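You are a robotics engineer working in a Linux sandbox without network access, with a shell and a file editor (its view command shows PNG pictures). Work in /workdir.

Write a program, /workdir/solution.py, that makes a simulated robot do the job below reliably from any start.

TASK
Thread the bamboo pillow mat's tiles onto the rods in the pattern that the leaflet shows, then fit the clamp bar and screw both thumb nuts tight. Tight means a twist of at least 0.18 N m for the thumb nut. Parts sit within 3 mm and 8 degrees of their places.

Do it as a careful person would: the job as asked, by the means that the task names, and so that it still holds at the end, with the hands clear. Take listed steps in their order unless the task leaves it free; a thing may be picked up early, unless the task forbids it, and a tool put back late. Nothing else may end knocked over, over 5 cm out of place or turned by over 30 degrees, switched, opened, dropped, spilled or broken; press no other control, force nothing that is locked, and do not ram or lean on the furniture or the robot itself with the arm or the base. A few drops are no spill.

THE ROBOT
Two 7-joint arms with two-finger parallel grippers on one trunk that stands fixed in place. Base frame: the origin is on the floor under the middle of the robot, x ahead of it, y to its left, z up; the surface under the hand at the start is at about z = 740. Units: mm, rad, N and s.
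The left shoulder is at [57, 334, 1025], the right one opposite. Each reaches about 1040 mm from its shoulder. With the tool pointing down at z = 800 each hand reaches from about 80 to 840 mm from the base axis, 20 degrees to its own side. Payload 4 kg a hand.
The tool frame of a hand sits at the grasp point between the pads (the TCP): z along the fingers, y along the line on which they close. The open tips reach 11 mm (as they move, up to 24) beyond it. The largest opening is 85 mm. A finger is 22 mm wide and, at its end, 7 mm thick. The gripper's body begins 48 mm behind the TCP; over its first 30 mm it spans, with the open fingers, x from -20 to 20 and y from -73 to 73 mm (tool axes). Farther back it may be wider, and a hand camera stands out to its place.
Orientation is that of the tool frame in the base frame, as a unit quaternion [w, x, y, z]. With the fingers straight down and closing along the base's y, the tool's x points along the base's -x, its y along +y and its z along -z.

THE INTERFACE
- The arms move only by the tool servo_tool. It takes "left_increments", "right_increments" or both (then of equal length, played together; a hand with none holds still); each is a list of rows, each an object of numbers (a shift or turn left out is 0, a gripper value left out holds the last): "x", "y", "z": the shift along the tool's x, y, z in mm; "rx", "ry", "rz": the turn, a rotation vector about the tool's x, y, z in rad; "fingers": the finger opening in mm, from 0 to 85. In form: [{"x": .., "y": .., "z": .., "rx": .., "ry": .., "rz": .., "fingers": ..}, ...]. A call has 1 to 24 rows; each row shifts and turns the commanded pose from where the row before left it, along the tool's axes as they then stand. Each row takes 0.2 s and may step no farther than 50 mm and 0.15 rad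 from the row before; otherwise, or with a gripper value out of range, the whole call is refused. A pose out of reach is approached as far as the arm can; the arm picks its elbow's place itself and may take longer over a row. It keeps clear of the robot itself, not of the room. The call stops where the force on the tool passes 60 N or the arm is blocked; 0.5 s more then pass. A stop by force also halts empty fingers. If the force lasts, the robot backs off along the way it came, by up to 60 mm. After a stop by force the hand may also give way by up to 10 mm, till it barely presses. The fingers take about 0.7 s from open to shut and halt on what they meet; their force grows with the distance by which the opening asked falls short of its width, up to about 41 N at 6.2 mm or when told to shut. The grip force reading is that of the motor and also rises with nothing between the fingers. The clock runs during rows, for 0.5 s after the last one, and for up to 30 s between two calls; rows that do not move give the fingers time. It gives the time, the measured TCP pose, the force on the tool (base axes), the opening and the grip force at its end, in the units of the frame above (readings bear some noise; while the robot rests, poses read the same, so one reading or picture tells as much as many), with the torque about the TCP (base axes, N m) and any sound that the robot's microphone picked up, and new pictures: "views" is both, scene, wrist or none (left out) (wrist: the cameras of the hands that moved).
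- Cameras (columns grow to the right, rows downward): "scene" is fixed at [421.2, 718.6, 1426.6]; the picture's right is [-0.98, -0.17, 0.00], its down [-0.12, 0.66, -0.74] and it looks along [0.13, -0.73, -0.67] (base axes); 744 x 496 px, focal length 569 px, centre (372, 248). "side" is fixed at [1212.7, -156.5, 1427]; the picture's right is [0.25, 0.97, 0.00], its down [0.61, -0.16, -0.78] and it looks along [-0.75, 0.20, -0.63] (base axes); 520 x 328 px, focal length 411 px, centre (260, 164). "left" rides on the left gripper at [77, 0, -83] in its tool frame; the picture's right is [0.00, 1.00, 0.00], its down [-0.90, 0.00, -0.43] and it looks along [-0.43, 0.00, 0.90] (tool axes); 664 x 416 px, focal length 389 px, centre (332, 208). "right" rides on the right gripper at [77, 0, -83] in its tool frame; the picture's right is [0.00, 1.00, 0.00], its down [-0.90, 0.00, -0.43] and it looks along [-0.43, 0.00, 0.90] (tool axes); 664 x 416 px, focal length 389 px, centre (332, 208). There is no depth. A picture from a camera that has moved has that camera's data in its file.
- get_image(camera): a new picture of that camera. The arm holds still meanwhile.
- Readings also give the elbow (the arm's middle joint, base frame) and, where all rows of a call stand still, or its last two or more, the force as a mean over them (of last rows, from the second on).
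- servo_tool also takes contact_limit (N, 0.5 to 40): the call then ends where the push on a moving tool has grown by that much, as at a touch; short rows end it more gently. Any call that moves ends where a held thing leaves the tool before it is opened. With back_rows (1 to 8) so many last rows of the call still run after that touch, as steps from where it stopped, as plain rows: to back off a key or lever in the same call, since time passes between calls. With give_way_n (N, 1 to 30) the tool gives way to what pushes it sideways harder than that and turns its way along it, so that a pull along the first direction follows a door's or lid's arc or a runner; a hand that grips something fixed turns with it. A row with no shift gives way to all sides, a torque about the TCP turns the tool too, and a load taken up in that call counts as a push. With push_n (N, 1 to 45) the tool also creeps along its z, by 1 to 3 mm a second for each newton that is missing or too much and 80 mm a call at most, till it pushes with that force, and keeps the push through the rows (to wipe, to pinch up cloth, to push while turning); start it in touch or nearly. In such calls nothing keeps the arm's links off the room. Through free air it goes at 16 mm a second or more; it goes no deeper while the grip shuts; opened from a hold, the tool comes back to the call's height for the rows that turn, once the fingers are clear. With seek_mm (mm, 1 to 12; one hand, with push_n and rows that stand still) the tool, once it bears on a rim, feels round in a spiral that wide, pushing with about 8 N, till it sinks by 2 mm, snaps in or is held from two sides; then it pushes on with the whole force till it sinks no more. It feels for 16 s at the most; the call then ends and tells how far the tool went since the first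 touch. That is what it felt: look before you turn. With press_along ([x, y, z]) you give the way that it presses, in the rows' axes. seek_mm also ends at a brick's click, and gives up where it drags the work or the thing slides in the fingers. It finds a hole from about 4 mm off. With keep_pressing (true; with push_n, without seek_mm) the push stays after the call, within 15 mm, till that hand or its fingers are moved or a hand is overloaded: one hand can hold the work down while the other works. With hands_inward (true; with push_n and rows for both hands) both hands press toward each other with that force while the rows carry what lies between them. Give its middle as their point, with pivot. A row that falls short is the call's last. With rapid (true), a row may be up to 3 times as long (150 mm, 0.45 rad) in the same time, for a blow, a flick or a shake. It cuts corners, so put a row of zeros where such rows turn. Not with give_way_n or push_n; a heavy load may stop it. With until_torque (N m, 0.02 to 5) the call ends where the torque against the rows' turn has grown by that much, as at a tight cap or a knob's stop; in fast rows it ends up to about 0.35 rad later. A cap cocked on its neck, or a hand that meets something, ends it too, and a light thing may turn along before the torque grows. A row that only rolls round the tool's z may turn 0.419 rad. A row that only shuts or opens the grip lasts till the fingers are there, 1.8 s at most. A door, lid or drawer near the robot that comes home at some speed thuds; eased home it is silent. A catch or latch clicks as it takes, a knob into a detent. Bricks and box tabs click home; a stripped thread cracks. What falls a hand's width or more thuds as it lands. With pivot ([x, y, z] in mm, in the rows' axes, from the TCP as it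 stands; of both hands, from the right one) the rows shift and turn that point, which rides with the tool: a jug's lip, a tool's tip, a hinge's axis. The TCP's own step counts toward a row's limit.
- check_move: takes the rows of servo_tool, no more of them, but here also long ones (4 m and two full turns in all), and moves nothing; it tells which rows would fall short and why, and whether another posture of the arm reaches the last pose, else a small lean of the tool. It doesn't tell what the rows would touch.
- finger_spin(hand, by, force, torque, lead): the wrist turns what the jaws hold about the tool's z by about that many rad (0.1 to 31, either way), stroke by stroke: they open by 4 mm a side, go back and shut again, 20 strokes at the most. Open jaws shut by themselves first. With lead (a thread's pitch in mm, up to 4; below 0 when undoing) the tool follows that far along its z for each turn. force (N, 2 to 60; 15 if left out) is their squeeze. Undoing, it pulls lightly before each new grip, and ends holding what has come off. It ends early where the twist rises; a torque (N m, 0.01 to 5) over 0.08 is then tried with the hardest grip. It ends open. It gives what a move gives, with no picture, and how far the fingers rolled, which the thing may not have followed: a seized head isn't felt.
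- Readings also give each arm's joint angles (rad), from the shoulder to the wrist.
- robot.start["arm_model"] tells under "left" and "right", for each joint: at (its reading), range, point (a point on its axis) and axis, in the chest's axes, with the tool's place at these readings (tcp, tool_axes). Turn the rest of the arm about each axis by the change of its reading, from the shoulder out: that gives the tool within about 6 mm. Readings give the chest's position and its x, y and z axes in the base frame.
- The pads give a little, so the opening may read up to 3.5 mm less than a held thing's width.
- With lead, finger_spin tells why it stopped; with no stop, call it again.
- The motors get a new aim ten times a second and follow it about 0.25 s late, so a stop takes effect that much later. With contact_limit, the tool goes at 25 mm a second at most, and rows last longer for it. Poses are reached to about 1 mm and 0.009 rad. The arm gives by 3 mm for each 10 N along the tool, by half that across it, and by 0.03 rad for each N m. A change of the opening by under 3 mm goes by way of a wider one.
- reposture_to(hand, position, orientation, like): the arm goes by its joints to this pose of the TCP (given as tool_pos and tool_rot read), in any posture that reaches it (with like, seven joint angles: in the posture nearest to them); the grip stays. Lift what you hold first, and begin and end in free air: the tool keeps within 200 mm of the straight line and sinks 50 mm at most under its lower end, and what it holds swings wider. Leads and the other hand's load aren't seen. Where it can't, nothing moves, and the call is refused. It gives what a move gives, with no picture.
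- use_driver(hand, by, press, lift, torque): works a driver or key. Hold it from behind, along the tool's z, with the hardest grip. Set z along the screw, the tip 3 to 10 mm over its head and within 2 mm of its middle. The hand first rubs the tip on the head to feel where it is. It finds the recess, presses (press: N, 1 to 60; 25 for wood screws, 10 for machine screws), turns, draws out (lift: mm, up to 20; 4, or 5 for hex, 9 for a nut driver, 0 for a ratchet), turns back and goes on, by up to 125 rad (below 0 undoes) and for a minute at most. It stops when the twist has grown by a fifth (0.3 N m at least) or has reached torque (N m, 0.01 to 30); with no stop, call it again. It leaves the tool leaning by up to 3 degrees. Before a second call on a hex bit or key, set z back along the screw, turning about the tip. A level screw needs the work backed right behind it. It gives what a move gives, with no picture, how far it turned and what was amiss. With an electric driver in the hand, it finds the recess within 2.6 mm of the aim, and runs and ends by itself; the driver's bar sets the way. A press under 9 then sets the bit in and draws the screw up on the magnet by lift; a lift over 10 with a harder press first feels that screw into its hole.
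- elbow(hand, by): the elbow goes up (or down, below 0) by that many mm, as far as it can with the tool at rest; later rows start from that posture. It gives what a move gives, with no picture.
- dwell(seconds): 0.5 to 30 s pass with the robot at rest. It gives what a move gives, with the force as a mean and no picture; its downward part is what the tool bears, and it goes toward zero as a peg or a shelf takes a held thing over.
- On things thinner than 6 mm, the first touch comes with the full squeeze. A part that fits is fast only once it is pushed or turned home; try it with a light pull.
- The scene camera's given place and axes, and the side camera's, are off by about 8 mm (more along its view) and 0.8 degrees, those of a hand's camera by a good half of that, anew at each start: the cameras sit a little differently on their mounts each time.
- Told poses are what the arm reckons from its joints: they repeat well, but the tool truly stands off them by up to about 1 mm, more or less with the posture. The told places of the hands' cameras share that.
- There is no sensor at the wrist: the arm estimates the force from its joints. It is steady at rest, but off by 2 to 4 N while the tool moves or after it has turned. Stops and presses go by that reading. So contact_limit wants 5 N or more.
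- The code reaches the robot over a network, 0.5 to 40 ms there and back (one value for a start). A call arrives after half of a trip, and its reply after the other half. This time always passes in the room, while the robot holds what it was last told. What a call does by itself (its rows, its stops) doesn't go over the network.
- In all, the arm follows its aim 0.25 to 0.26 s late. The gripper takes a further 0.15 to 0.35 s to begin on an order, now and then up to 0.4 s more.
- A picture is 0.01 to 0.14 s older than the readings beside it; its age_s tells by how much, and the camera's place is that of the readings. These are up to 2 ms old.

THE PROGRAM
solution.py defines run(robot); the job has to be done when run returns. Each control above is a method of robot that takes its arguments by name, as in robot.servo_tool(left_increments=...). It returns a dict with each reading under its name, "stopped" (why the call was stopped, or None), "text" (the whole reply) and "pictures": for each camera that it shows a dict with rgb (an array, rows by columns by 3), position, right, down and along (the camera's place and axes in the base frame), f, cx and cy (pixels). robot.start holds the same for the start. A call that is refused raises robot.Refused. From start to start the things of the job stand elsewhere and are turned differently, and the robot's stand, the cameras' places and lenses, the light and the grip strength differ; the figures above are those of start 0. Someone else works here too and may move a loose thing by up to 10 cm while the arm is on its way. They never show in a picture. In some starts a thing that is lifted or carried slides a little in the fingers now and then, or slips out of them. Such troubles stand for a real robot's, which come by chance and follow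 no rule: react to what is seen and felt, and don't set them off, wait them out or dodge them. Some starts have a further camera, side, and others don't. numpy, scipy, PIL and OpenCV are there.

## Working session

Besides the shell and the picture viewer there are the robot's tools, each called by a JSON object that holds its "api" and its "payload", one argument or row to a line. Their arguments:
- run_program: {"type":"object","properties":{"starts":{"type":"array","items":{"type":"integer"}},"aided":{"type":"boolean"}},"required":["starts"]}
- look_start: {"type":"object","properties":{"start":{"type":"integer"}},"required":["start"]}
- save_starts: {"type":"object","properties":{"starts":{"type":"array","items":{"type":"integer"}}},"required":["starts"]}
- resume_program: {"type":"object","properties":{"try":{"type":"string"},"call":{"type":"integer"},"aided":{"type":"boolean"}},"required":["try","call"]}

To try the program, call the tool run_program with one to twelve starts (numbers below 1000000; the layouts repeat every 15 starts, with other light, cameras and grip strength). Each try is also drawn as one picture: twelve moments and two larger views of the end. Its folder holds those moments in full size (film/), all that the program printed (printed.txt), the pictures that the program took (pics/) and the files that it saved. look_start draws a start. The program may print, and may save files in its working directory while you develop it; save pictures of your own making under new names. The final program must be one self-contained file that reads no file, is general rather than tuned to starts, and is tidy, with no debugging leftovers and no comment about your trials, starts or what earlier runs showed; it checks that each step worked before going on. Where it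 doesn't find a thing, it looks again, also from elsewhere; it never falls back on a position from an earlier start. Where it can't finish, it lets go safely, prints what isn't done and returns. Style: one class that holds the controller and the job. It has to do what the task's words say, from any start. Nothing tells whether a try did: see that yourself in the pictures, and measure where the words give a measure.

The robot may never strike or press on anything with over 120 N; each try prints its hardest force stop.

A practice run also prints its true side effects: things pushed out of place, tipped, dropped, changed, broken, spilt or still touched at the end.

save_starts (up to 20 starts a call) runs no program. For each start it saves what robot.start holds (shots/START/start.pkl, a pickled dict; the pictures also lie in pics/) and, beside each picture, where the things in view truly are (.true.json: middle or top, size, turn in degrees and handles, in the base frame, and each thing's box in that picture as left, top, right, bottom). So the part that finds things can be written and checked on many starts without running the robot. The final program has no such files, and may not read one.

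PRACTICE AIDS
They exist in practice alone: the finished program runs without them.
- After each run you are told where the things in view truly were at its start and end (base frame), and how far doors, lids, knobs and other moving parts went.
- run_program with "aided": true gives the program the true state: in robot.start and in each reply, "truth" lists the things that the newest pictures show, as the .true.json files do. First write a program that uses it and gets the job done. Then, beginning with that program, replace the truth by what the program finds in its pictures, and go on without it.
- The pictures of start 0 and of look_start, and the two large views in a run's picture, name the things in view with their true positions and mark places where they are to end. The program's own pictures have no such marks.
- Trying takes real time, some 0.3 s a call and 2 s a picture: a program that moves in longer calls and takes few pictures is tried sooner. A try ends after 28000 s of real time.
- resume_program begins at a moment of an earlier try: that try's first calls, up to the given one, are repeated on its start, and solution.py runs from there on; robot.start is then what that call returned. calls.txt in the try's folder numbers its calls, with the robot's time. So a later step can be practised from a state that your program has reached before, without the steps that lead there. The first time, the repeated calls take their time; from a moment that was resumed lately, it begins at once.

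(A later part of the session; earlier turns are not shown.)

```bash
cd /workdir && sed -n 421,801p dev/p2_job.py
```

```text
        """Finds the block as this arm's camera has it in its present posture."""
        if arm.load:
            view = without(view, [placed(self.measured(arm) @ arm.load.held, body(arm.load.kind))])
        pose = self.fit_block(view, arm.block, (1.2, 1.5, 0.7, 0.004, 0.002, 0.01), (6, 4, 3, 2, 2))
        if pose is not None:
            arm.block = self.block = pose
        return pose is not None

    def find_block(self, arm):
        """Looks for the block from other sides, at its place and wherever its red mark shows."""
        for view in self.mat_views(arm):
            if self.measure_block(arm, view):
                return
            for guess in [thing.pose for thing in find_marked(view) if thing.kind == "block"] + [self.block]:
                pose = self.fit_block(view, guess, (10, 10, 0.5, 0.001, 0.001, 0.05), (12, 8, 5, 3, 2, 2))
                if pose is not None:
                    self.set_block(pose)
                    return
        raise Stuck("the block with the rods is no longer to be seen")

    # ------------------------------------------------------------ planning

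    def delivery(self, arm, slot, held, width):
        """The best way round to bring a part onto its rods, and the height at which to let it go."""
        rods, board, boxes = self.rod_points(), self.leaflet_points(), hand_boxes(width)
        lift = NUT_START if slot.kind == "nut" else slot.z
        ways = []
        for turned in np.arange(0, 2 * PI, PI / 6 if slot.kind == "nut" else PI):
            top = over(arm, slot, held, turned, SAFE - TABLE)
            if not within_reach(arm, top) or (slot.kind != "nut" and abs(held[1, 1]) < 0.9):
                continue
            for drop in range(0, 81 if slot.kind in PATTERN[0] else 1, 3):
                low = over(arm, slot, held, turned, lift + drop)
                if clearance(low, boxes, rods) > 3.2:
                    if within_reach(arm, low) and clearance(low, boxes, board) > 12:
                        state = posture(arm, top)
                        cost = (max(drop - 63, 0) / 20 + max(state.stretch - 690, 0) / 60
                                + abs(state.roll) / 20 + (abs(state.roll) > 2.8))
                        ways.append(Record(turned=turned, height=lift + drop, cost=cost))
                    break
        return min(ways, key=lambda way: way.cost, default=None)

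    def effort(self, arm, grip):
        state = posture(arm, grip.tool)
        return (2 * abs(grip.tilt) + (grip.tilt < 0) / 10 + (arm is not self.active) / 4 + abs(state.roll) / 20
                + (abs(state.roll) > 2.8) / 2 + max(state.stretch - 690, 0) / 60 + grip.part.misses
                + max(-arm.side * grip.tool[1, 3], 0) / 400)

    def direct_grips(self, slot, parts, known):
        """Grips by which a part can go straight onto its rods, the easiest first."""
        ways = []
        for arm, part in product(self.arms, parts):
            for grip in grips(part) if upright(part.pose) else ():
                if abs(grip.tilt) < 0.6 and reachable(arm, grip.tool):
                    key = arm.name, grip.tilt, grip.width
                    if key not in known:
                        known[key] = self.delivery(arm, slot, grip.held, grip.width)
                    if known[key]:
                        grip.arm, grip.spot = arm, None
                        grip.cost = self.effort(arm, grip) + known[key].cost
                        ways.append(grip)
        return sorted(ways, key=lambda grip: grip.cost)

    def free_spots(self, arm, grip):
        """Ways to stand a gripped part on a free place, the handiest places first."""
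        kind, points = grip.part.kind, self.obstacles(grip.part)
        flipped = frame(PARTS[kind].size[2] * UP, PI * X)
        best = np.array([500, np.clip(self.block[1, 3], -100, 100)])
        for at in sorted(grid((340, -320), (660, 320), 40), key=lambda at: norm(at - best)):
            if norm(points[:, :2] - at, axis=1).min() < 55:
                continue
            for yaw, held in product(np.arange(8) * PI / 4, (grip.held, grip.held @ flipped)):
                part = Record(kind=kind, pose=standing(at, yaw), score=1.5, misses=0)
                down = Record(part=part, tool=part.pose @ inv(held), held=held, width=grip.width)
                if (down.tool[2, 2] < -0.4 and reachable(arm, down.tool) and posture(arm, down.tool).bend > 0.5
                        and grip_room(arm, down, points) > 15):
                    yield down

    def relay_spot(self, slot, grip, known):
        """A place to stand a gripped part on, from which it can go straight onto its rods."""
        points = self.obstacles(grip.part)
        for down in self.free_spots(grip.arm, grip):
            if any(grip_room(way.arm, way, points) > 15 for way in self.direct_grips(slot, [down.part], known)[:2]):
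                return down
        return None

    def plan(self, slot):
        """Chooses a part, an arm and a grip; a part that cannot go straight on is first moved or stood up."""
        parts, known = [part for part in self.parts if part.kind == slot.kind], {}
        points = {id(part): self.obstacles(part) for part in parts}
        direct = self.direct_grips(slot, parts, known)
        indirect = [Record(**vars(grip), arm=arm) for arm, part in product(self.arms, parts)
                    for grip in grips(part) if reachable(arm, grip.tool) and abs(grip.held[1, 2]) < 0.3]
        indirect.sort(key=lambda grip: self.effort(grip.arm, grip))
        for least in (7.0, 3.0):
            for grip in direct:
                if grip_room(grip.arm, grip, points[id(grip.part)]) > least:
                    return grip
            for grip in indirect:
                if upright(grip.part.pose) or abs(grip.tilt) >= 0.5:
                    if grip_room(grip.arm, grip, points[id(grip.part)]) > least:
                        grip.spot = self.relay_spot(slot, grip, known)
                        if grip.spot:
                            return grip
        return None

    def longest_stroke(self, slot):
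        """The arm, grip and first heading with which a nut can be turned farthest at one go."""
        rods, board = placed(self.block, np.c_[RODS, 0 * RODS, ROD_TOPS][[0, -1]]), self.leaflet_points()
        strokes = []
        for arm, grip in product(self.arms, grips(Record(kind="nut", pose=np.eye(4)))):
            if abs(wrap(heading_of(grip.tool))) > 0.1:
                continue
            run = []
            for turned in np.arange(0, -4 * PI, -PI / 12):
                tools = [over(arm, slot, grip.held, turned, height) for height in (slot.z, SAFE - TABLE)]
                free = all(within_reach(arm, tool) and abs(posture(arm, tool).roll) < 2.75
                           and room(tool, grip.width + PLAY, None, board) > 18
                           and room(tool, grip.width, None, rods) > 8 for tool in tools)
                run = run + [turned] if free else []
                if len(run) > 2 and len(run) % 2:
                    angle = run[0] - run[-1]
                    strokes.append(Record(arm=arm, grip=grip, turned=run[0], angle=angle,
                                          worth=angle * (1 - abs(grip.tilt) / 2) + 0.3 * (arm is self.active)))
        if not strokes:
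            raise Stuck(f"{slot.name} is out of reach")
        return max(strokes, key=lambda stroke: stroke.worth)

    # ------------------------------------------------------------ handling

    def pick(self, plan):
        """Looks at the part from close by, and takes it if it is still as planned."""
        arm, kind = plan.arm, plan.part.kind
        plan.part.misses += 1
        if not self.travel(arm, shifted(plan.tool, HOVER * UP), plan.width + PLAY):
            return False
        view = self.look(arm)
        self.parts = [part for part in self.parts if part is not plan.part]
        self.note(view)
        near = [part for part in self.parts if part.kind == kind and apart(part.pose, plan.part.pose) < 20]
        part = near[0] if near else confirm(view, kind, plan.part.pose, (10, 7, 5, 3, 2))
        if not part:
            return False
        self.parts = [other for other in self.parts if other is not part] + [part]
        part.misses = plan.part.misses
        grip = min(grips(part), key=lambda grip: norm(rotation_of(grip.tool @ inv(plan.tool))))
        if (grip.width != plan.width or norm(rotation_of(grip.tool @ inv(plan.tool))) > 0.3
                or grip_room(arm, grip, self.obstacles(part)) < 2):
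            return False
        if not self.feel(arm, [shifted(grip.tool, 30 * UP), grip.tool]):
            return False
        self.fingers(arm, 0)
        held = grip.held if plan.spot is None else grip.held @ inv(plan.held) @ plan.spot.held
        arm.load = Record(kind=kind, held=held, width=grip.width)
        if not self.holding(arm):
            self.fingers(arm, grip.width + PLAY)
            return False
        self.parts = [other for other in self.parts if other is not part]
        return True

    def let_go(self, arm):
        self.fingers(arm, arm.load.width + PLAY)
        arm.load = None

    def set_down(self, arm, spot):
        """Stands the held part on the table."""
        pose = spot.part.pose
        if not (self.travel(arm, shifted(pose @ inv(arm.load.held), HOVER * UP)) and self.holding(arm)):
            return
        self.measure_load(arm, self.look(arm))
        tool = pose @ inv(arm.load.held)
        if self.feel(arm, [shifted(tool, 6 * UP)]):
            self.feel(arm, [shifted(tool, -0.8 * UP)], 1.5, limit=6)
        if self.holding(arm):
            self.let_go(arm)
            self.parts.append(spot.part)

    def put_aside(self, arm):
        """Stands a part that is still in the hand on a free place, or lets it go just above the table."""
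        for _ in range(2):
            if self.holding(arm):
                part = Record(kind=arm.load.kind)
                spot = next(self.free_spots(arm, Record(part=part, **vars(arm.load))), None)
                if spot:
                    self.set_down(arm, spot)
        if self.holding(arm):
            points = self.obstacles()[:, :2]
            at = max(grid((380, 0), (620, 300), 40) * (1, arm.side),
                     key=lambda at: norm(points - at, axis=1).min())
            tool = pointing_down((*at, TABLE + fingertip(arm.opening) + 2), PI)
            if self.travel(arm, shifted(tool, HOVER * UP)):
                self.feel(arm, [tool], 2, limit=6)
            if self.holding(arm):
                self.let_go(arm)

    def load_height(self, arm):
        return (self.measured(arm) @ arm.load.held)[2, 3] - TABLE

    def line_up(self, arm, slot):
        """Brings the held part over its rods, by pictures that show both; gives the way to go on."""
        block_found = False
        for _ in range(6):
            way = self.holding(arm) and self.delivery(arm, slot, arm.load.held, arm.load.width)
            if not way:
                return None
            if not self.travel(arm, over(arm, slot, arm.load.held, way.turned, SAFE - TABLE + 1)):
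                continue
            view = self.look(arm)
            if not self.holding(arm) or not self.measure_load(arm, view):
                return None
            if not self.measure_block(arm, view) and not block_found:
                self.find_block(arm)
                block_found = True
                continue
            goal = over(arm, slot, arm.load.held, way.turned, SAFE - TABLE + 1)
            if apart(goal, arm.aim) < 5 and norm(rotation_of(goal @ inv(arm.aim))) < 0.05:
                return way
        return None

    def seek(self, arm):
        """Presses the held part down lightly and feels round till its hole takes the rod."""
        self.servo(arm, [{}, {}], arm.aim, push_n=6, seek_mm=4, press_along=(-arm.aim[2, :3]).tolist())

    def thread(self, arm, slot):
        """Lowers the held part onto its rods as far as the hand can follow, and lets it go."""
        tips = ROD_TOPS[abs(RODS - slot.x) < PARTS[slot.kind].size[0] / 2]
        for _ in range(4):
            way = self.line_up(arm, slot)
            if not way:
                return
            above, entered = (over(arm, slot, arm.load.held, way.turned, height)
                              for height in (tips.max() + 3, tips.min() - 5))
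            level = shifted(above, (arm.aim[2, 3] - above[2, 3]) * UP)
            path = [level] + between(level, above, 5) + between(above, entered, 2)
            if not self.feel(arm, path, limit=7) and self.holding(arm):
                self.seek(arm)
            if self.holding(arm) and self.load_height(arm) < tips.min() - 2:
                low = shifted(arm.aim, (way.height - self.load_height(arm)) * UP)
                if not self.feel(arm, [low]):
                    self.feel(arm, [low], limit=12)
                if self.holding(arm) and self.load_height(arm) < max(way.height + 4, tips.min() - 25):
                    self.let_go(arm)

    def seated(self, arm, slot):
        """Checks from the side that a part of the right colour is down in its place."""
        low, high = bounds(slot.kind) + [[2, 1.5, 0], [-2, -1.5, 0]]
        top, colour = grid((*low[:2], high[2]), high), PARTS[slot.kind].colour
        for view in self.mat_views(arm):
            seen, inside, _ = cover(view, placed(arm.block @ frame((slot.x, 0, slot.z)), top), view.masks[colour])
            if seen > 0.4 and inside > 0.55:
                slot.done = True
                self.note(view)
                break
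        return slot.done

    # ------------------------------------------------------------ the nuts

    def screw(self, arm, angle, step, **options):
        """Turns the held nut clockwise along its thread, by so much in each row."""
        centre = place_of(arm.aim @ arm.load.held)
        poses = [frame(centre - LEAD * turn / (2 * PI) * UP, -turn * UP) @ frame(-centre) @ arm.aim
                 for turn in np.linspace(0, angle, 1 + int(np.ceil(angle / step)))[1:]]
        return self.play(arm, poses, turn=1.01 * step, **options)

    def start_nut(self, arm, slot):
        """Feels the held nut onto the end of its rod, and lets it go there."""
        for _ in range(4):
            way = self.line_up(arm, slot)
            if not way:
                return False
            self.feel(arm, [over(arm, slot, arm.load.held, way.turned, ROD_TOPS.max() + 2)])
            self.seek(arm)
            if not self.holding(arm):
                return False
            if abs(self.load_height(arm) - NUT_START) < 3.5:
                self.screw(arm, 0.5, 0.1)
                self.let_go(arm)
                return True
        return False

    def twist(self, arm):
        """The torque on the hand about the upright through its load."""
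        lever = place_of(arm.aim) - place_of(arm.aim @ arm.load.held)
        return self.reading(arm, "wrist_torque")[2] + np.cross(lever / 1000, self.reading(arm, "contact_force"))[2]

    def tighten(self, arm, angle):
        """Turns the nut in small steps while the twist is low; gives the twist that letting go takes away."""
        self.fingers(arm, 0)
        slack = self.twist(arm)
        for _ in range(int(angle / 0.05)):
            self.screw(arm, 0.05, 0.05)
            if self.twist(arm) - slack > TWIST_WANTED:
                break
        held = self.twist(arm)
        self.fingers(arm, arm.load.width + PLAY)
        freed, arm.load = self.twist(arm), None
        return held - freed

    def measure_nut(self, arm, slot):
        """The nut's place on its rod, in the block's frame, if it is there."""
        view = self.look(arm)
        self.measure_block(arm, view)
        fits = [fit(view, MODELS["nut"], arm.block @ frame((slot.x, 0, z)), (0.7, 0.7, 3, 0.005, 0.005, 0.001))
                for z in np.linspace(slot.z, NUT_START, 3)]
        found = max(fits, key=lambda result: result.score)
        return place_of(inv(arm.block) @ found.pose) if found.score > 0.55 else None

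    def reach_nut(self, slot, stroke):
        """Brings the open fingers round the nut on its rod; gives how far it still is above the bar."""
        arm, grip = stroke.arm, stroke.grip
        for lift in (0, 15, 30):
            top = over(arm, slot, grip.held, stroke.turned, SAFE - TABLE - 2 + lift)
            at = self.measure_nut(arm, slot) if self.travel(arm, top, grip.width + PLAY) else None
            if at is not None and self.feel(arm, [arm.block @ frame(at, stroke.turned * UP) @ inv(grip.held)]):
                arm.load = Record(kind="nut", held=grip.held, width=grip.width)
                return at[2] - slot.z
        return None

    def fasten(self, slot):
        """Runs the nut down its rod stroke by stroke in a light grip, and tightens it in a hard one."""
        stroke = self.longest_stroke(slot)
        arm, gap = stroke.arm, NUT_START - slot.z
        for _ in range(6):
            for _ in range(int(np.ceil(2 * PI * max(gap, 0.4) / LEAD / stroke.angle))):
                if self.reach_nut(slot, stroke) is None:
                    return False
                self.fingers(arm, arm.load.width - 3)
                self.screw(arm, stroke.angle, 0.24, rapid=True)
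                self.let_go(arm)
            gap = self.reach_nut(slot, stroke)
            if gap is None:
                return False
            if gap < 2 and self.tighten(arm, min(stroke.angle, 1.0)) > TWIST_LEAST:
                slot.done = True
                return True
            arm.load = None
        raise Stuck(f"{slot.name} does not get tight")

    # ------------------------------------------------------------ the job

    def install(self, slot):
        """Fetches a part of the right kind and fits it, anew if it is lost on the way."""
        for _ in range(10):
            plan = self.plan(slot)
            if plan is None:
                if not self.search(lambda: self.plan(slot), place_of(self.active.aim)):
                    raise Stuck(f"no part for {slot.name} can be found and taken")
                continue
            arm = plan.arm
            if self.pick(plan):
                if plan.spot:
                    self.set_down(arm, plan.spot)
                elif slot.kind == "nut":
                    if self.start_nut(arm, slot) and self.fasten(slot):
                        return
                else:
                    self.thread(arm, slot)
                    if not self.holding(arm) and self.seated(arm, slot):
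                        return
                self.put_aside(arm)
            if not self.search(lambda: slot.kind not in self.missing(), place_of(arm.aim)):
                raise Stuck(f"the part for {slot.name} is lost")
        raise Stuck(f"{slot.name} could not be fitted")

    def run(self):
        try:
            self.survey()
            self.search(lambda: self.leaflet is not None and not self.missing(), place_of(self.block))
            for slot in self.slots:
                self.install(slot)
        except (Stuck, self.robot.Refused) as trouble:
            print(f"Stopped: {trouble}.")
        for arm in self.arms:
            self.put_aside(arm)
            self.park(arm)
        left = [slot.name for slot in self.slots if not slot.done]
        print("Not done: " + ", ".join(left) + "." if left else "The mat is built and both nuts are tight.")


def run(robot):
    MatBuilder(robot).run()
```

```bash
cd /workdir && cat dev/p3_dev.py && cat dev/lib.py && cat /tmp/ed.py && cat dev/brief.py && ls dev runs
```

```text
# ================================================================ development only
import pickle, time, traceback, os
np.set_printoptions(suppress=True, precision=1, linewidth=200)
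LOG = open('log.txt', 'w')
SHOTS = []
VERBOSE = [False]
LIMIT = 9000


def log(*a):
    print(f'[{Proxy.n}]', *a, file=LOG, flush=True)


class Proxy:
    n = 0

    def __init__(self, robot):
        self.r, self.start, self.Refused = robot, robot.start, robot.Refused

    def __getattr__(self, name):
        def call(**kw):
            Proxy.n += 1
            out = getattr(self.r, name)(**kw)
            if out.get('stopped'):
                log('   STOPPED', out['stopped'].replace('stopped in ', '').split(';')[0][:90])
            extra = {k: v for k, v in out.items() if k not in ('t', 'text', 'pictures', 'stopped', 'truth') and not k.startswith(('left_', 'right_', 'chest', 'taken', 'stop')) and 'joints allow' not in k}
            if extra:
                log('   extra', name, extra)
            return out
        return call


def show(v):
    if isinstance(v, np.ndarray) and v.shape == (4, 4):
        return f'<{v[0,3]:.1f} {v[1,3]:.1f} {v[2,3]:.1f} y{np.degrees(yaw_of(v)):.1f}>'
    if isinstance(v, Record):
        if hasattr(v, 'shoulder'): return v.name[0].upper()
        if hasattr(v, 'done'): return v.kind + ':' + v.name
        if hasattr(v, 'rgb') or hasattr(v, 'picture'): return 'pic'
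        return '{' + ' '.join(f'{k}={show(x)}' for k, x in vars(v).items() if k not in ('matches', 'held', 'home')) + '}'
    if isinstance(v, (float, np.floating)): return f'{v:.2f}'
    if callable(v): return 'f'
    return str(v)


_fit = fit
LAST = []


def fit(*a, **k):
    LAST.append(_fit(*a, **k))
    del LAST[:-80]
    return LAST[-1]


class Dev(MatBuilder):
    def state(self):
        return {k: v for k, v in vars(self).items() if k not in ('robot', 'readings')}

    def shoot(self, arm):
        shot = super().shoot(arm)
        SHOTS.append(dict(n=Proxy.n, tag=[f.name for f in traceback.extract_stack()[-6:-1] if f.name not in ('wrapped', 'look')][-1], name=arm.name, tool=shot.tool, width=shot.width, state=pickle.dumps(self.state())))
        return shot

    def servo(self, arm, rows, aim, **options):
        t = time.time()
        ok = super().servo(arm, rows, aim, **options)
        m = self.measured(arm)
        e, r = place_of(m) - place_of(aim), rotation_of(m @ inv(aim))
        q = self.reading(arm, 'joint angles')
        if (not ok and not self.readings['stopped']) or (ok and norm(e) > 3) or min(q[1], q[5]) < 0:
            log('   off', arm.name, ok, show(m), e, 1000 * r, q)
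        if VERBOSE[0] and (arm.load or len(rows) == 1):
            log('    .', len(rows), list(options), show(m), 'e', e, 'F', self.reading(arm, 'contact_force'), 'Tz', self.reading(arm, 'wrist_torque')[2], 'w', self.reading(arm, 'width'), 'g', self.reading(arm, 'grip_force'), 'q7', q[6], 't', self.readings['t'], f'real {time.time() - t:.0f}')
        if time.time() - T0 > LIMIT:
            raise SystemError('real time is up')
        return ok

    def start_nut(self, arm, slot):
        VERBOSE[0] = True
        ok = super().start_nut(arm, slot)
        log('  start_nut ->', ok)
        return ok

    def load_height(self, arm):
        h = super().load_height(arm)
        if arm.load.kind == 'nut':
            log('   nut height', round(h, 1))
        return h

    def measure_nut(self, arm, slot):
        at = super().measure_nut(arm, slot)
        log('  NUT', at, round(max(f.score for f in LAST[-3:]), 2), 'real', round(time.time() - T0))
        return at

    def calibrate_cameras(self, shots):
        seen = super().calibrate_cameras(shots)
        log('calib', len(shots), ''.join(n[0] for n in seen), *[f'{place_of(a.mount)}{1000 * rotation_of(a.mount)}' for a in self.arms])
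        return seen

    def measure_load(self, arm, view):
        before = arm.load.held
        LAST.clear()
        ok = super().measure_load(arm, view)
        d = inv(before) @ arm.load.held
        log('  load', ok, 'score', f'{LAST[0].score:.2f} {max(f.score for f in LAST):.2f}', 'moved', place_of(d), (1000 * rotation_of(d)).round(), 'y', round(arm.load.held[1, 3], 1), 'w', self.reading(arm, 'width'))
        return ok

    def measure_block(self, arm, view):
        before = arm.block
        ok = super().measure_block(arm, view)
        log('  block', ok, round(LAST[-1].score, 2), len(LAST[-1].matches.points), 'moved', place_of(inv(before) @ arm.block), show(arm.block))
        return ok

    def feel(self, arm, poses, *a, **k):
        ok = super().feel(arm, poses, *a, **k)
        if not ok:
            log('   touch', show(arm.aim), 'goal', show(poses[-1]), 'F', self.reading(arm, 'contact_force'), 'w', self.reading(arm, 'width'))
        return ok

    def install(self, slot):
        if not slot.done:
            pickle.dump(self.state(), open(f'state{Proxy.n}.pkl', 'wb'))
            VERBOSE[0] = False
            log('== install', show(slot), 't', self.readings['t'], 'real', round(time.time() - T0))
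            super().install(slot)

    def survey(self):
        if self.block is None:
            super().survey()
            log('block', show(self.block), 'leaflet', show(self.leaflet))
            log('parts', len(self.parts), *[f'{p.kind}{show(p.pose)}{p.score:.1f}' for p in sorted(self.parts, key=lambda p: p.kind)])


def traced(name):
    def wrapped(self, *a, **k):
        t = time.process_time()
        out = getattr(MatBuilder, name)(self, *a, **k)
        t = time.process_time() - t
        if name not in QUIET or not out or QUIET[name]:
            log(' ', name, *([] if name in ('pick', 'plan') else map(show, a)), '->', show(out), f'cpu {t:.0f}' if t > 3 else '')
        return out
    return wrapped


QUIET = dict(pick=0, seated=0, line_up=0, go=0)
for _name in ('plan', 'pick', 'seated', 'line_up', 'set_down', 'search', 'find_block', 'go', 'fasten', 'tighten', 'unwind', 'longest_stroke'):
    if hasattr(MatBuilder, _name):
        setattr(Dev, _name, traced(_name))


def run(robot):
    global T0
    T0 = time.time()
    try:
        if RESUME:
            job = Dev.__new__(Dev)
            job.robot, job.readings = Proxy(robot), robot.start
            vars(job).update(pickle.load(open(RESUME, 'rb')))
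            Proxy.n = int(RESUME.split('state')[-1][:-4])
        else:
            job = Dev(Proxy(robot))
        globals().get('experiment', Dev.run)(job)
        log('END', [s.name for s in job.slots if not s.done], 't', job.readings['t'], 'real', round(time.time() - T0))
    except Exception:
        log(traceback.format_exc())
        print('CRASH')
    pickle.dump(SHOTS, open('shots.pkl', 'wb'))
import pickle,json,glob,sys,time
exec(open('/workdir/dev/p1_vision.py').read()+open('/workdir/dev/p2_job.py').read())
np.set_printoptions(suppress=True,precision=1,linewidth=170)
def rundir(r): return sorted(glob.glob(f'/workdir/runs/{r}*'),key=len)[0] if not r.startswith('/') else r
def shots(r):
    S=pickle.load(open(rundir(r)+'/shots.pkl','rb'))
    N=sorted(int(f.split('/')[-1].split('_')[0]) for h in('left','right') for f in glob.glob(rundir(r)+f'/pics/*_{h}.png'))
    for e,k in zip(S[::-1],N[::-1]): e['k']=k
    return S
def picture(r,n,name):
    b=f'{rundir(r)}/pics/{n:03d}_{name}';p=json.load(open(b+'.json'));p['rgb']=cv2.imread(b+'.png')[...,::-1].copy();return p
def job_of(e):
    j=MatBuilder.__new__(MatBuilder);vars(j).update(pickle.loads(e['state']))
    arm=[a for a in j.arms if a.name==e['name']][0];q=Rotation.from_matrix(e['tool'][:3,:3]).as_quat()
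    j.readings={arm.name+'_tool_pos':place_of(e['tool']),arm.name+'_tool_rot':q[[3,0,1,2]],arm.name+'_width':e['width']}
    return j,arm
def shot_of(r,e,arm): return Record(arm=arm,picture=picture(r,e['k'],e['name']),tool=e['tool'],width=e['width'])
def draw(v,fits=(),bodies=(),zoom=1,gamma=.75):
    im=(255*(v.rgb/255)**gamma*(0.7+0.3*v.clear[...,None])).astype(np.uint8);im=np.ascontiguousarray(cv2.resize(im,None,fx=zoom,fy=zoom,interpolation=cv2.INTER_CUBIC))
    for ff in fits:
        er=misfit(v,ff.matches,ff.pose,ff.pose)[0]
        for p,r,w in zip(project(v,placed(ff.pose,ff.matches.points)),er,ff.matches.weights):
            cv2.circle(im,tuple((((p+.5)*zoom-.5)*16).astype(int)),12,(0,255,0) if abs(r)<.9 and w>.2 else (255,0,0),-1,shift=4)
    for b in bodies: cv2.polylines(im,[(((silhouette(v,b)+.5)*zoom-.5)*16).astype(np.int32)],True,(255,0,255),shift=4)
    return im
def sheet(ims,cols,name='a'):
    ims=list(ims)
    while len(ims)%cols: ims.append(ims[0]*0)
    cv2.imwrite(f'/workdir/v/{name}.png',np.vstack([np.hstack(ims[i:i+cols]) for i in range(0,len(ims),cols)])[...,::-1])
def top_view(j,extra=()):
    im=np.full((1000,1300,3),235,np.uint8);P=lambda p:np.c_[650-p[:,1],1150-p[:,0]].astype(np.int32)
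    for p in P(j.leaflet_points()): cv2.circle(im,tuple(map(int,p)),1,(0,0,0),-1)
    cv2.fillConvexPoly(im,cv2.convexHull(P(placed(j.block,grid(*BLOCK)))),(80,100,200))
    col=dict(light=(220,190,100),dark=(120,70,40),green=(50,160,50),bar=(60,60,255),nut=(230,200,0))
    for q in j.parts: cv2.fillConvexPoly(im,cv2.convexHull(P(placed(q.pose,body(q.kind)))),col[q.kind])
    for a in j.arms: cv2.circle(im,tuple(map(int,P(a.shoulder[None])[0])),715,(200,0,0),1)
    return im
def state(R,n):
    j=MatBuilder.__new__(MatBuilder);vars(j).update(pickle.load(open(f'{rundir(R)}/state{n}.pkl','rb')));return j
def sub(path, *pairs):
    s=open(path).read()
    for a,b in zip(pairs[::2],pairs[1::2]):
        assert s.count(a)==1,(s.count(a),a[:80])
        s=s.replace(a,b)
    open(path,'w').write(s)
def block(path,start,end,new):
    s=open(path).read();assert s.count(start)==1,start
    a=s.index(start);b=s.index(end,a+1)
    open(path,'w').write(s[:a]+new+s[b:])
P1='/workdir/dev/p1_vision.py';P2='/workdir/dev/p2_job.py';P3='/workdir/dev/p3_dev.py'
import sys,re,glob
for d in sorted(glob.glob(f'/workdir/runs/{sys.argv[1]}'+('' if 'start' in sys.argv[1] else '*'))):
    out=[];cur=''
    for l in open(d+'/log.txt'):
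        l=l.rstrip();n=l.split(']')[0][1:]
        if '== install' in l:
            out.append(cur);m=re.search(r'install (\w+):(.*) t ',l);cur=f"[{n}]{m[1][0]}"
        elif ' plan ->' in l:
            m=re.search(r'tilt=(\S+) width=\S+ .*?arm=(\w)',l);cur+=(f" {m[2]}{m[1] if m[1]!='0' else ''}"+('' if 'spot=None' in l else '+relay')) if m else ' NOPLAN'
        elif ' load ' in l:
            m=re.search(r'load (\w+) score (\S+) (\S+) moved \[(.*?)\] \[(.*?)\]',l);v=list(map(float,m[4].split()));r=list(map(float,m[5].split()))
            if m[1]!='True' or max(map(abs,v))>1.5 or max(map(abs,r))>40: cur+=f" LOAD({m[1][0]} {m[2]} {m[3]} {v} {r[1]})"
        elif 'block False' in l: cur+=' b'+l.split()[3]
        elif ' touch ' in l: cur+=' T'+re.search(r'<\S+ \S+ (\d+)',l)[1]
        elif ' off ' in l: cur+=' off' if 'False' in l else ' o'
        elif 'STOPPED' in l:
            if 'changed by' not in l and 'it sank' not in l: cur+=' STOP('+l.split('): ')[-1][:24]+')'
        elif 'went since' in l: cur+=' seek'+re.search(r': (\[.*\])',l)[1].replace(' ','')
        elif ' NUT ' in l: cur+=' n'+(re.search(r'(\S+)\s*\] ',l.split('NUT')[1])[1][1:] if 'None' not in l else '?')
        elif 'nut height' in l: cur+=' h'+l.split()[-1]
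        elif re.search(r'\]   (\w+) .*-> ',l):
            m=re.search(r'\]   (\w+) .*-> (\S+)',l)
            if m[1]!='longest_stroke' and not (m[1]=='search' and m[2]=='True' and 0): cur+=f' {m[1]}:{m[2][:5]}'
            else: cur+=' stroke:'+' '.join(re.findall(r'(?:arm|tilt|angle)=(\S+)',l))
        elif 'END' in l: out.append(cur);cur='END '+l.split('END')[1][-60:]
        elif 'Error' in l or 'File' in l: cur+='\n'+l
        elif 'calib' in l: cur=l.split('calib')[1]
    print('##',d.split('/')[-1],re.sub(r'( \S+)\1{2,}',lambda m:m[1]+'*%d'%(len(m[0])//len(m[1])),' | '.join(out+[cur])))
dev:
base.py
brief.py
e1.py
e2.py
e3.py
e4.py
e5.py
lib.py
loads.pkl
loads.py
meas.py
old_p1.py
old_p2.py
p1_vision.py
p2_job.py
p3_dev.py
t1.py
t10.py
t11.py
t12.py
t13.py
t14.py
t15.py
t16.py
t17.py
t2.py
t3.py
t4.py
t5.py
t6.py
t7.py
t8.py
t9.py
top.py
x.pkl
x6.pkl

runs:
002_start4
003_start4
004_start4
005_start4
006_start4
007_start4
007_start6
008_start4
009_start4
010_start4
011_start0
011_start11
011_start13
011_start6
012_start0
013_start102
013_start104
013_start107
013_start11
013_start114
013_start6
014_start102
014_start103
014_start107
014_start11
014_start114
014_start6
```

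```bash
cd /workdir && python3 dev/brief.py 014_start11 | cut -c1-2500; grep -n "tighten" runs/014_start11/log.txt runs/014_start103/log.txt; ls runs/014_start11
```

```text
## 014_start11  14 lrrrrrllll [-1.4 -4.   0.3][-2.5 -1.  -2.8] [ 2.4  3.7 -2.6][10.   4.1  6. ] search:True | [32]g L LOAD(T 0.60 0.73 [2.5, -0.4, -5.4] 21.0) T941*3 T940*5 set_down:None search:True L T939 seek[-0.5,-0.4,-79.7] off line_up:None | [80]l L line_up:None | [93]d L line_up:None | [106]l L line_up:None | [119]g L line_up:None | [132]d L line_up:None | [144]d R LOAD(T 0.56 0.66 [0.8, 0.1, 1.7] -4.0) line_up:None | [157]l R T941 seek[-2.9,-0.6,-80.1] off line_up:None | [170]g R line_up:None | [182]l R line_up:None | [195]d R0.20 line_up:None | [207]l L line_up:None | [221]g L line_up:None | [233]l L line_up:None | [245]l R0.20+relay set_down:None search:True R line_up:None | [270]d R0.20+relay set_down:None search:True R line_up:None | [294]b L T928 seek[-0.7,-0.1,-23.9] line_up:None | [308]n L seek[-0.1,0.2,-0.1] h153.7 start_nut:True stroke:L 0 5.24 n54. n53.1 n52.5 n52.2 n51.4 n50.9 n49.9 n49.4 n49.4 tighten:0.39 fasten:True | [411]n R LOAD(T 0.60 0.76 [-1.8, -1.1, -1.9] 18.0) seek[-1.6,-0.3,-6.8] h151.9 start_nut:True stroke:R 0 5.24 n54. n53.5 n52.8 n52.4 n51.4 n50.7 n50.3 n49.7 n49.5 tighten:0.17 n49.5 n49.1 n49.5 n49.4 tighten:0.36 fasten:True o | END  [] t 1239.9 real 2280
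runs/014_start11/log.txt:220:[411]   tighten L 1.00 -> 0.39 
runs/014_start11/log.txt:300:[515]   tighten R 1.00 -> 0.17 
runs/014_start11/log.txt:340:[565]   tighten R 1.00 -> 0.36 
runs/014_start103/log.txt:174:[353]   tighten R 1.00 -> 0.25 
runs/014_start103/log.txt:214:[403]   tighten R 1.00 -> 0.08 
runs/014_start103/log.txt:243:[442]   tighten R 1.00 -> 0.38 
calls.txt
film
film.png
log.txt
pics
printed.txt
shots.pkl
solution.py
state106.pkl
state119.pkl
state132.pkl
state144.pkl
state157.pkl
state170.pkl
state182.pkl
state195.pkl
state207.pkl
state221.pkl
state233.pkl
state245.pkl
state270.pkl
state294.pkl
state308.pkl
state32.pkl
state411.pkl
state80.pkl
state93.pkl
```

```bash
cd /workdir && f(){ sed -n "$2p" runs/$1/log.txt | sed -E 's/ e \[[^]]*\]//; s/ q7.*//' | cut -c1-120; }; f 014_start11 200,220; echo; f 014_start11 275,300; echo; f 014_start11 322,340; echo; f 014_start103 150,174; echo;  f 014_start103 196,214; echo; f 014_start103 230,243
```

```text
[392]     . 2 [] <475.5 56.3 917.3 y106.1> F [1.1, 1.9, 1.4] Tz 0.27 w 26.7 g 29.3
[393]     . 2 [] <475.5 56.3 917.3 y103.6> F [1.8, 2.1, 1.0] Tz 0.36 w 26.7 g 29.7
[394]     . 2 [] <475.6 56.3 917.3 y100.6> F [0.8, 2.7, 1.0] Tz 0.24 w 26.7 g 29.5
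[395]     . 2 [] <475.6 56.1 917.3 y97.5> F [1.4, 4.1, 1.0] Tz 0.15 w 26.7 g 29.8
[396]     . 2 [] <475.7 56.0 917.3 y94.8> F [2.6, 0.5, 0.9] Tz 0.13 w 26.7 g 29.7
[397]     . 2 [] <475.6 56.5 917.2 y92.1> F [2.1, 2.6, 0.7] Tz 0.12 w 26.7 g 30.4
[398]     . 2 [] <475.7 55.8 917.2 y88.9> F [4.0, 1.1, 0.7] Tz 0.09 w 26.7 g 29.7
[399]     . 2 [] <475.7 56.0 917.2 y86.1> F [4.0, 0.2, 0.2] Tz 0.03 w 26.7 g 29.8
[400]     . 2 [] <475.8 56.0 917.2 y83.2> F [3.6, 1.2, 0.9] Tz 0.07 w 26.7 g 29.9
[401]     . 2 [] <475.9 55.5 917.4 y80.3> F [3.4, -0.2, 1.3] Tz -0.04 w 26.4 g 29.9
[402]     . 2 [] <475.8 55.4 917.4 y77.3> F [4.8, -1.4, 0.5] Tz 0.03 w 26.1 g 30.0
[403]     . 2 [] <475.8 55.3 917.4 y74.7> F [4.4, -1.1, 0.8] Tz -0.03 w 26.1 g 29.6
[404]     . 2 [] <475.7 55.0 917.5 y71.3> F [4.0, -1.6, 0.1] Tz 0.0 w 25.1 g 29.8
[405]     . 2 [] <475.9 55.5 917.5 y69.0> F [3.0, -1.2, 0.6] Tz 0.17 w 24.8 g 30.3
[406]     . 2 [] <475.8 55.5 917.6 y66.4> F [4.0, -1.8, 0.2] Tz 0.2 w 24.8 g 30.0
[407]     . 2 [] <475.8 55.6 917.6 y63.4> F [3.5, -1.1, 0.4] Tz 0.22 w 25.1 g 29.8
[408]     . 2 [] <475.9 55.6 917.6 y60.6> F [4.1, -1.6, 0.8] Tz 0.35 w 25.1 g 29.9
[409]     . 2 [] <475.8 55.6 917.6 y57.8> F [4.6, -0.5, 1.8] Tz 0.35 w 25.1 g 29.8
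[410]     . 2 [] <475.8 55.6 917.6 y55.2> F [4.9, -0.5, 1.3] Tz 0.38 w 25.1 g 29.7
[411]     . 1 [] <475.1 56.3 917.1 y54.5> F [1.4, 0.3, 1.3] Tz -0.01 w 36.3 g 0.1
[411]   tighten L 1.00 -> 0.39 

[488]     . 1 [] <329.3 1.1 917.4 y-85.1> F [-0.4, 2.8, -3.5] Tz -0.05 w 36.3 g 0.0
[492]   block True 0.75 68 moved [-0.2  0.   0. ] <401.9 29.2 740.0 y-159.8>
[492]   NUT [ 77.3   1.2 149.5] 0.96 real 2031
[494]     . 1 [] <329.8 1.0 917.0 y-144.4> F [-1.7, -1.0, -1.4] Tz 0.19 w 25.1 g 29.5
[495]     . 2 [] <329.9 1.0 917.0 y-147.0> F [-1.3, 0.3, -1.2] Tz 0.18 w 25.1 g 29.6
[496]     . 2 [] <329.9 1.0 917.0 y-149.9> F [-1.7, 0.9, -1.3] Tz 0.13 w 24.8 g 29.9
[497]     . 2 [] <329.9 1.0 917.0 y-153.2> F [-1.8, 1.0, -0.5] Tz 0.14 w 24.8 g 29.6
[498]     . 2 [] <329.9 1.0 917.0 y-155.8> F [-0.8, 1.9, -1.3] Tz 0.15 w 24.8 g 30.1
[499]     . 2 [] <329.9 0.9 917.0 y-158.3> F [-2.0, 2.3, -0.9] Tz 0.25 w 24.8 g 30.2
[500]     . 2 [] <329.9 0.9 917.0 y-161.4> F [-0.4, 2.6, -0.8] Tz 0.12 w 24.8 g 29.5
[501]     . 2 [] <329.9 0.9 917.0 y-164.1> F [-0.6, 1.9, -0.9] Tz 0.37 w 24.8 g 30.2
[502]     . 2 [] <329.8 0.9 917.0 y-166.9> F [-1.2, 3.2, -1.3] Tz 0.35 w 25.1 g 29.8
[503]     . 2 [] <329.9 0.9 917.0 y-169.9> F [-0.6, 3.2, -1.0] Tz 0.54 w 25.1 g 29.7
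[504]     . 2 [] <329.9 0.9 917.0 y-172.5> F [-1.4, 1.8, -0.1] Tz 0.38 w 25.1 g 29.5
[505]     . 2 [] <329.8 0.9 917.0 y-175.5> F [-2.4, 1.7, -0.8] Tz 0.37 w 25.1 g 29.8
[506]     . 2 [] <329.8 0.9 917.0 y-178.3> F [-2.7, 2.2, -1.6] Tz 0.3 w 25.1 g 29.6
[507]     . 2 [] <329.8 0.9 917.0 y179.0> F [-2.8, 1.7, -1.5] Tz 0.48 w 25.1 g 29.5
[508]     . 2 [] <329.7 0.9 917.0 y175.9> F [-2.0, 1.3, -2.8] Tz 0.51 w 25.1 g 29.8
[509]     . 2 [] <329.7 0.9 917.0 y173.3> F [-3.3, 0.2, -3.7] Tz 0.49 w 25.1 g 29.7
[510]     . 2 [] <329.6 0.9 917.0 y170.5> F [-2.5, 0.2, -2.7] Tz 0.39 w 25.7 g 29.7
[511]     . 2 [] <329.6 0.9 917.0 y167.4> F [-0.9, 0.6, -2.0] Tz 0.3 w 26.1 g 30.0
[512]     . 2 [] <329.5 0.9 916.9 y164.6> F [-2.5, -0.1, -1.4] Tz 0.32 w 26.4 g 29.1
[513]     . 2 [] <329.7 0.9 916.9 y161.7> F [-1.2, 0.9, -2.8] Tz 0.32 w 26.4 g 30.1
[514]     . 2 [] <329.5 0.9 916.9 y158.8> F [-1.8, 0.0, -2.5] Tz 0.14 w 26.7 g 29.7
[515]     . 1 [] <329.5 0.9 916.9 y158.2> F [-2.1, -0.7, -2.3] Tz -0.03 w 37.0 g 0.0
[515]   tighten R 1.00 -> 0.17 

[548]     . 2 [] <329.8 1.5 917.2 y-155.8> F [1.3, -2.6, 3.3] Tz 0.18 w 26.7 g 29.9
[549]     . 2 [] <329.7 1.4 917.2 y-158.6> F [1.2, -2.6, 3.2] Tz 0.17 w 26.7 g 29.6
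[550]     . 2 [] <329.4 1.3 917.2 y-161.2> F [0.8, -3.5, 2.9] Tz 0.23 w 26.7 g 29.7
[551]     . 2 [] <329.3 1.3 917.2 y-164.3> F [-0.5, -2.6, 2.4] Tz 0.14 w 26.7 g 30.0
[552]     . 2 [] <329.4 1.3 917.2 y-167.5> F [-0.3, -1.6, 3.0] Tz 0.07 w 26.7 g 29.9
[553]     . 2 [] <329.3 1.2 917.2 y-170.2> F [0.6, 0.4, 3.4] Tz 0.03 w 26.7 g 29.8
[554]     . 2 [] <329.3 1.2 917.2 y-173.2> F [-0.1, 0.8, 3.1] Tz 0.1 w 26.7 g 30.4
[555]     . 2 [] <329.6 1.3 917.2 y-176.1> F [1.1, 1.4, 2.1] Tz 0.14 w 26.4 g 29.6
[556]     . 2 [] <329.1 1.2 917.2 y-179.1> F [0.6, -1.4, 2.5] Tz 0.01 w 26.1 g 29.5
[557]     . 2 [] <329.6 1.1 917.2 y177.8> F [2.6, -1.0, 2.1] Tz -0.1 w 25.7 g 29.3
[558]     . 2 [] <329.1 1.1 917.2 y175.0> F [0.6, -1.7, 1.8] Tz 0.15 w 25.1 g 29.9
[559]     . 2 [] <329.6 1.1 917.2 y173.0> F [-0.3, -2.0, 2.4] Tz 0.16 w 24.8 g 29.6
[560]     . 2 [] <329.3 1.2 917.2 y170.1> F [0.7, 0.5, 2.5] Tz 0.41 w 25.1 g 29.2
[561]     . 2 [] <329.2 1.2 917.1 y167.1> F [0.9, -0.2, 3.4] Tz 0.49 w 25.7 g 29.7
[562]     . 2 [] <329.1 1.2 917.1 y164.4> F [1.4, 0.8, 2.7] Tz 0.44 w 26.1 g 30.3
[563]     . 2 [] <329.1 1.3 917.1 y161.2> F [-0.5, 0.9, 3.1] Tz 0.39 w 26.4 g 30.1
[564]     . 2 [] <329.3 1.2 917.1 y158.7> F [1.0, 1.2, 1.5] Tz 0.2 w 26.4 g 29.7
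[565]     . 1 [] <329.3 1.2 917.1 y158.1> F [0.0, 0.5, 1.2] Tz -0.16 w 36.3 g 0.0
[565]   tighten R 1.00 -> 0.36 

[327]     . 23 ['rapid'] <537.1 -134.3 917.9 y-121.4> F [-2.2, 1.4, 4.5] Tz 0.1 w 25.2 g 5.5
[328]     . 1 [] <537.2 -134.3 917.9 y-121.1> F [-1.5, 1.3, 2.4] Tz 0.19 w 36.0 g 0.0
[332]   block True 0.87 116 moved [-0.4 -0.1  0. ] <535.9 -213.6 740.0 y-91.0>
[332]   NUT [-79.5  -0.1 149.9] 0.9 real 1624
[334]     . 1 [] <536.9 -134.7 916.9 y179.0> F [2.4, 0.2, -0.2] Tz 0.02 w 26.4 g 25.0
[335]     . 2 [] <536.9 -134.7 916.9 y176.6> F [0.1, -0.3, -0.5] Tz 0.3 w 26.4 g 24.8
[336]     . 2 [] <536.9 -134.7 916.9 y173.8> F [2.1, 0.2, -0.7] Tz 0.26 w 26.4 g 25.0
[337]     . 2 [] <536.9 -134.7 916.9 y170.9> F [-0.7, -2.2, 0.3] Tz 0.28 w 26.4 g 24.9
[338]     . 2 [] <536.9 -134.7 916.9 y168.0> F [-0.9, -2.6, 0.1] Tz 0.18 w 26.4 g 25.1
[339]     . 2 [] <536.9 -134.7 916.9 y165.1> F [0.1, -0.8, 0.1] Tz 0.29 w 26.4 g 24.7
[340]     . 2 [] <536.7 -134.6 916.9 y162.1> F [-0.7, -0.7, -0.6] Tz 0.3 w 26.8 g 25.2
[341]     . 2 [] <537.0 -134.7 916.9 y159.4> F [2.5, -1.1, 0.1] Tz 0.26 w 26.8 g 24.4
[342]     . 2 [] <536.5 -134.5 916.9 y156.5> F [1.3, -2.6, 0.3] Tz 0.35 w 26.8 g 25.0
[343]     . 2 [] <537.0 -134.7 916.9 y153.4> F [-0.8, -0.8, 1.2] Tz 0.28 w 26.8 g 24.7
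[344]     . 2 [] <536.6 -134.4 916.9 y150.6> F [-0.5, -1.4, 0.4] Tz 0.25 w 26.8 g 24.9
[345]     . 2 [] <537.0 -134.6 916.9 y147.7> F [0.0, -2.5, 0.4] Tz 0.14 w 26.8 g 25.1
[346]     . 2 [] <536.6 -134.3 916.9 y145.0> F [0.0, -2.2, 0.3] Tz 0.22 w 26.8 g 24.7
[347]     . 2 [] <536.9 -134.6 917.0 y142.1> F [-0.5, -2.3, -0.2] Tz 0.23 w 26.4 g 24.9
[348]     . 2 [] <536.8 -134.6 916.9 y139.0> F [-1.9, -0.3, 0.6] Tz 0.31 w 26.4 g 24.7
[349]     . 2 [] <537.2 -134.9 916.9 y136.4> F [0.2, -1.9, 0.3] Tz 0.31 w 26.0 g 24.3
[350]     . 2 [] <536.7 -134.4 916.9 y133.3> F [1.0, -1.0, 1.7] Tz 0.11 w 25.6 g 24.4
[351]     . 2 [] <536.8 -134.6 916.9 y130.7> F [0.3, 1.6, 1.4] Tz 0.22 w 25.2 g 24.7
[352]     . 2 [] <536.9 -134.7 916.9 y128.0> F [2.0, -1.0, 0.1] Tz 0.47 w 24.8 g 24.8
[353]     . 1 [] <536.7 -134.0 917.0 y127.5> F [0.4, 0.3, -0.2] Tz 0.22 w 36.4 g 0.1
[353]   tighten R 1.00 -> 0.25 

[386]     . 2 [] <537.7 -134.6 916.8 y168.3> F [1.0, 0.3, 0.8] Tz 0.52 w 25.2 g 25.1
[387]     . 2 [] <537.7 -134.6 916.8 y165.5> F [-0.4, -0.1, 0.3] Tz 0.32 w 25.2 g 25.1
[388]     . 2 [] <537.7 -134.6 916.8 y162.6> F [0.0, 0.7, -0.3] Tz 0.39 w 25.2 g 24.6
[389]     . 2 [] <537.7 -134.6 916.8 y159.9> F [1.0, -1.2, 0.3] Tz 0.55 w 25.2 g 25.1
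[390]     . 2 [] <537.7 -134.7 916.8 y157.0> F [0.8, 0.1, 0.9] Tz 0.54 w 25.2 g 24.5
[391]     . 2 [] <537.7 -134.7 916.8 y154.1> F [-0.7, -0.1, 1.7] Tz 0.36 w 25.2 g 25.0
[392]     . 2 [] <537.6 -134.7 916.8 y150.9> F [-1.7, 0.2, 2.1] Tz 0.45 w 26.0 g 24.9
[393]     . 2 [] <537.6 -134.7 916.8 y148.2> F [-0.4, 0.5, 0.4] Tz 0.45 w 26.0 g 24.7
[394]     . 2 [] <537.7 -134.8 916.7 y145.6> F [-1.9, 0.3, 2.1] Tz 0.29 w 26.4 g 24.6
[395]     . 2 [] <537.6 -134.8 916.7 y142.6> F [0.7, 0.4, 1.5] Tz 0.36 w 26.8 g 24.4
[396]     . 2 [] <537.5 -134.7 916.7 y139.6> F [0.1, -1.2, 1.5] Tz 0.31 w 26.8 g 24.3
[397]     . 2 [] <537.5 -134.8 916.7 y136.6> F [-0.8, -0.8, 3.0] Tz 0.31 w 26.8 g 24.6
[398]     . 2 [] <537.6 -134.9 916.7 y133.7> F [-1.4, -0.6, 0.5] Tz 0.27 w 26.8 g 25.1
[399]     . 2 [] <537.6 -134.9 916.7 y130.6> F [-2.5, -0.5, 1.2] Tz 0.38 w 26.8 g 24.6
[400]     . 2 [] <537.5 -134.9 916.7 y127.7> F [-1.5, -0.5, 1.7] Tz 0.31 w 26.8 g 24.8
[401]     . 2 [] <537.6 -135.1 916.7 y124.8> F [0.7, 0.0, 2.5] Tz 0.23 w 26.8 g 24.8
[402]     . 2 [] <537.3 -134.7 916.7 y122.0> F [-0.4, 0.4, 1.4] Tz 0.31 w 26.4 g 25.4
[403]     . 1 [] <537.3 -134.7 916.7 y121.9> F [-0.6, 0.3, 1.3] Tz 0.23 w 36.4 g 0.0
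[403]   tighten R 1.00 -> 0.08 

[430]   block True 0.87 116 moved [0.1 0.3 0. ] <536.4 -214.0 740.0 y-90.9>
[430]   NUT [-79.6  -0.1 149.5] 0.85 real 1935
[432]     . 1 [] <537.3 -134.5 916.6 y178.9> F [-1.5, 1.7, 0.5] Tz 0.18 w 26.8 g 24.7
[433]     . 2 [] <537.3 -134.5 916.6 y176.7> F [-1.2, 2.2, 1.3] Tz 0.42 w 26.8 g 24.8
[434]     . 2 [] <537.3 -134.5 916.6 y173.3> F [-0.6, 2.9, 2.0] Tz 0.15 w 26.8 g 25.2
[435]     . 2 [] <537.3 -134.5 916.6 y170.7> F [-1.0, 1.4, 1.9] Tz 0.17 w 26.8 g 24.6
[436]     . 2 [] <537.3 -134.5 916.6 y167.7> F [-1.8, 2.6, 3.1] Tz 0.28 w 26.4 g 24.8
[437]     . 2 [] <537.3 -134.6 916.6 y164.8> F [-1.9, 2.9, 2.5] Tz 0.33 w 26.4 g 24.8
[438]     . 2 [] <537.3 -134.6 916.6 y161.9> F [-1.8, 3.0, 3.2] Tz 0.21 w 26.0 g 24.8
[439]     . 2 [] <537.3 -134.6 916.7 y158.8> F [-0.5, 3.8, 2.1] Tz 0.16 w 25.6 g 24.7
[440]     . 2 [] <537.3 -134.7 916.7 y156.3> F [0.0, 5.1, 2.5] Tz 0.41 w 25.2 g 25.4
[441]     . 2 [] <537.3 -134.7 916.7 y153.8> F [0.2, 3.9, 2.9] Tz 0.68 w 25.2 g 24.5
[442]     . 1 [] <537.3 -134.7 916.7 y153.2> F [0.0, 4.4, 2.0] Tz 0.3 w 36.4 g 0.0
[442]   tighten R 1.00 -> 0.38 
```

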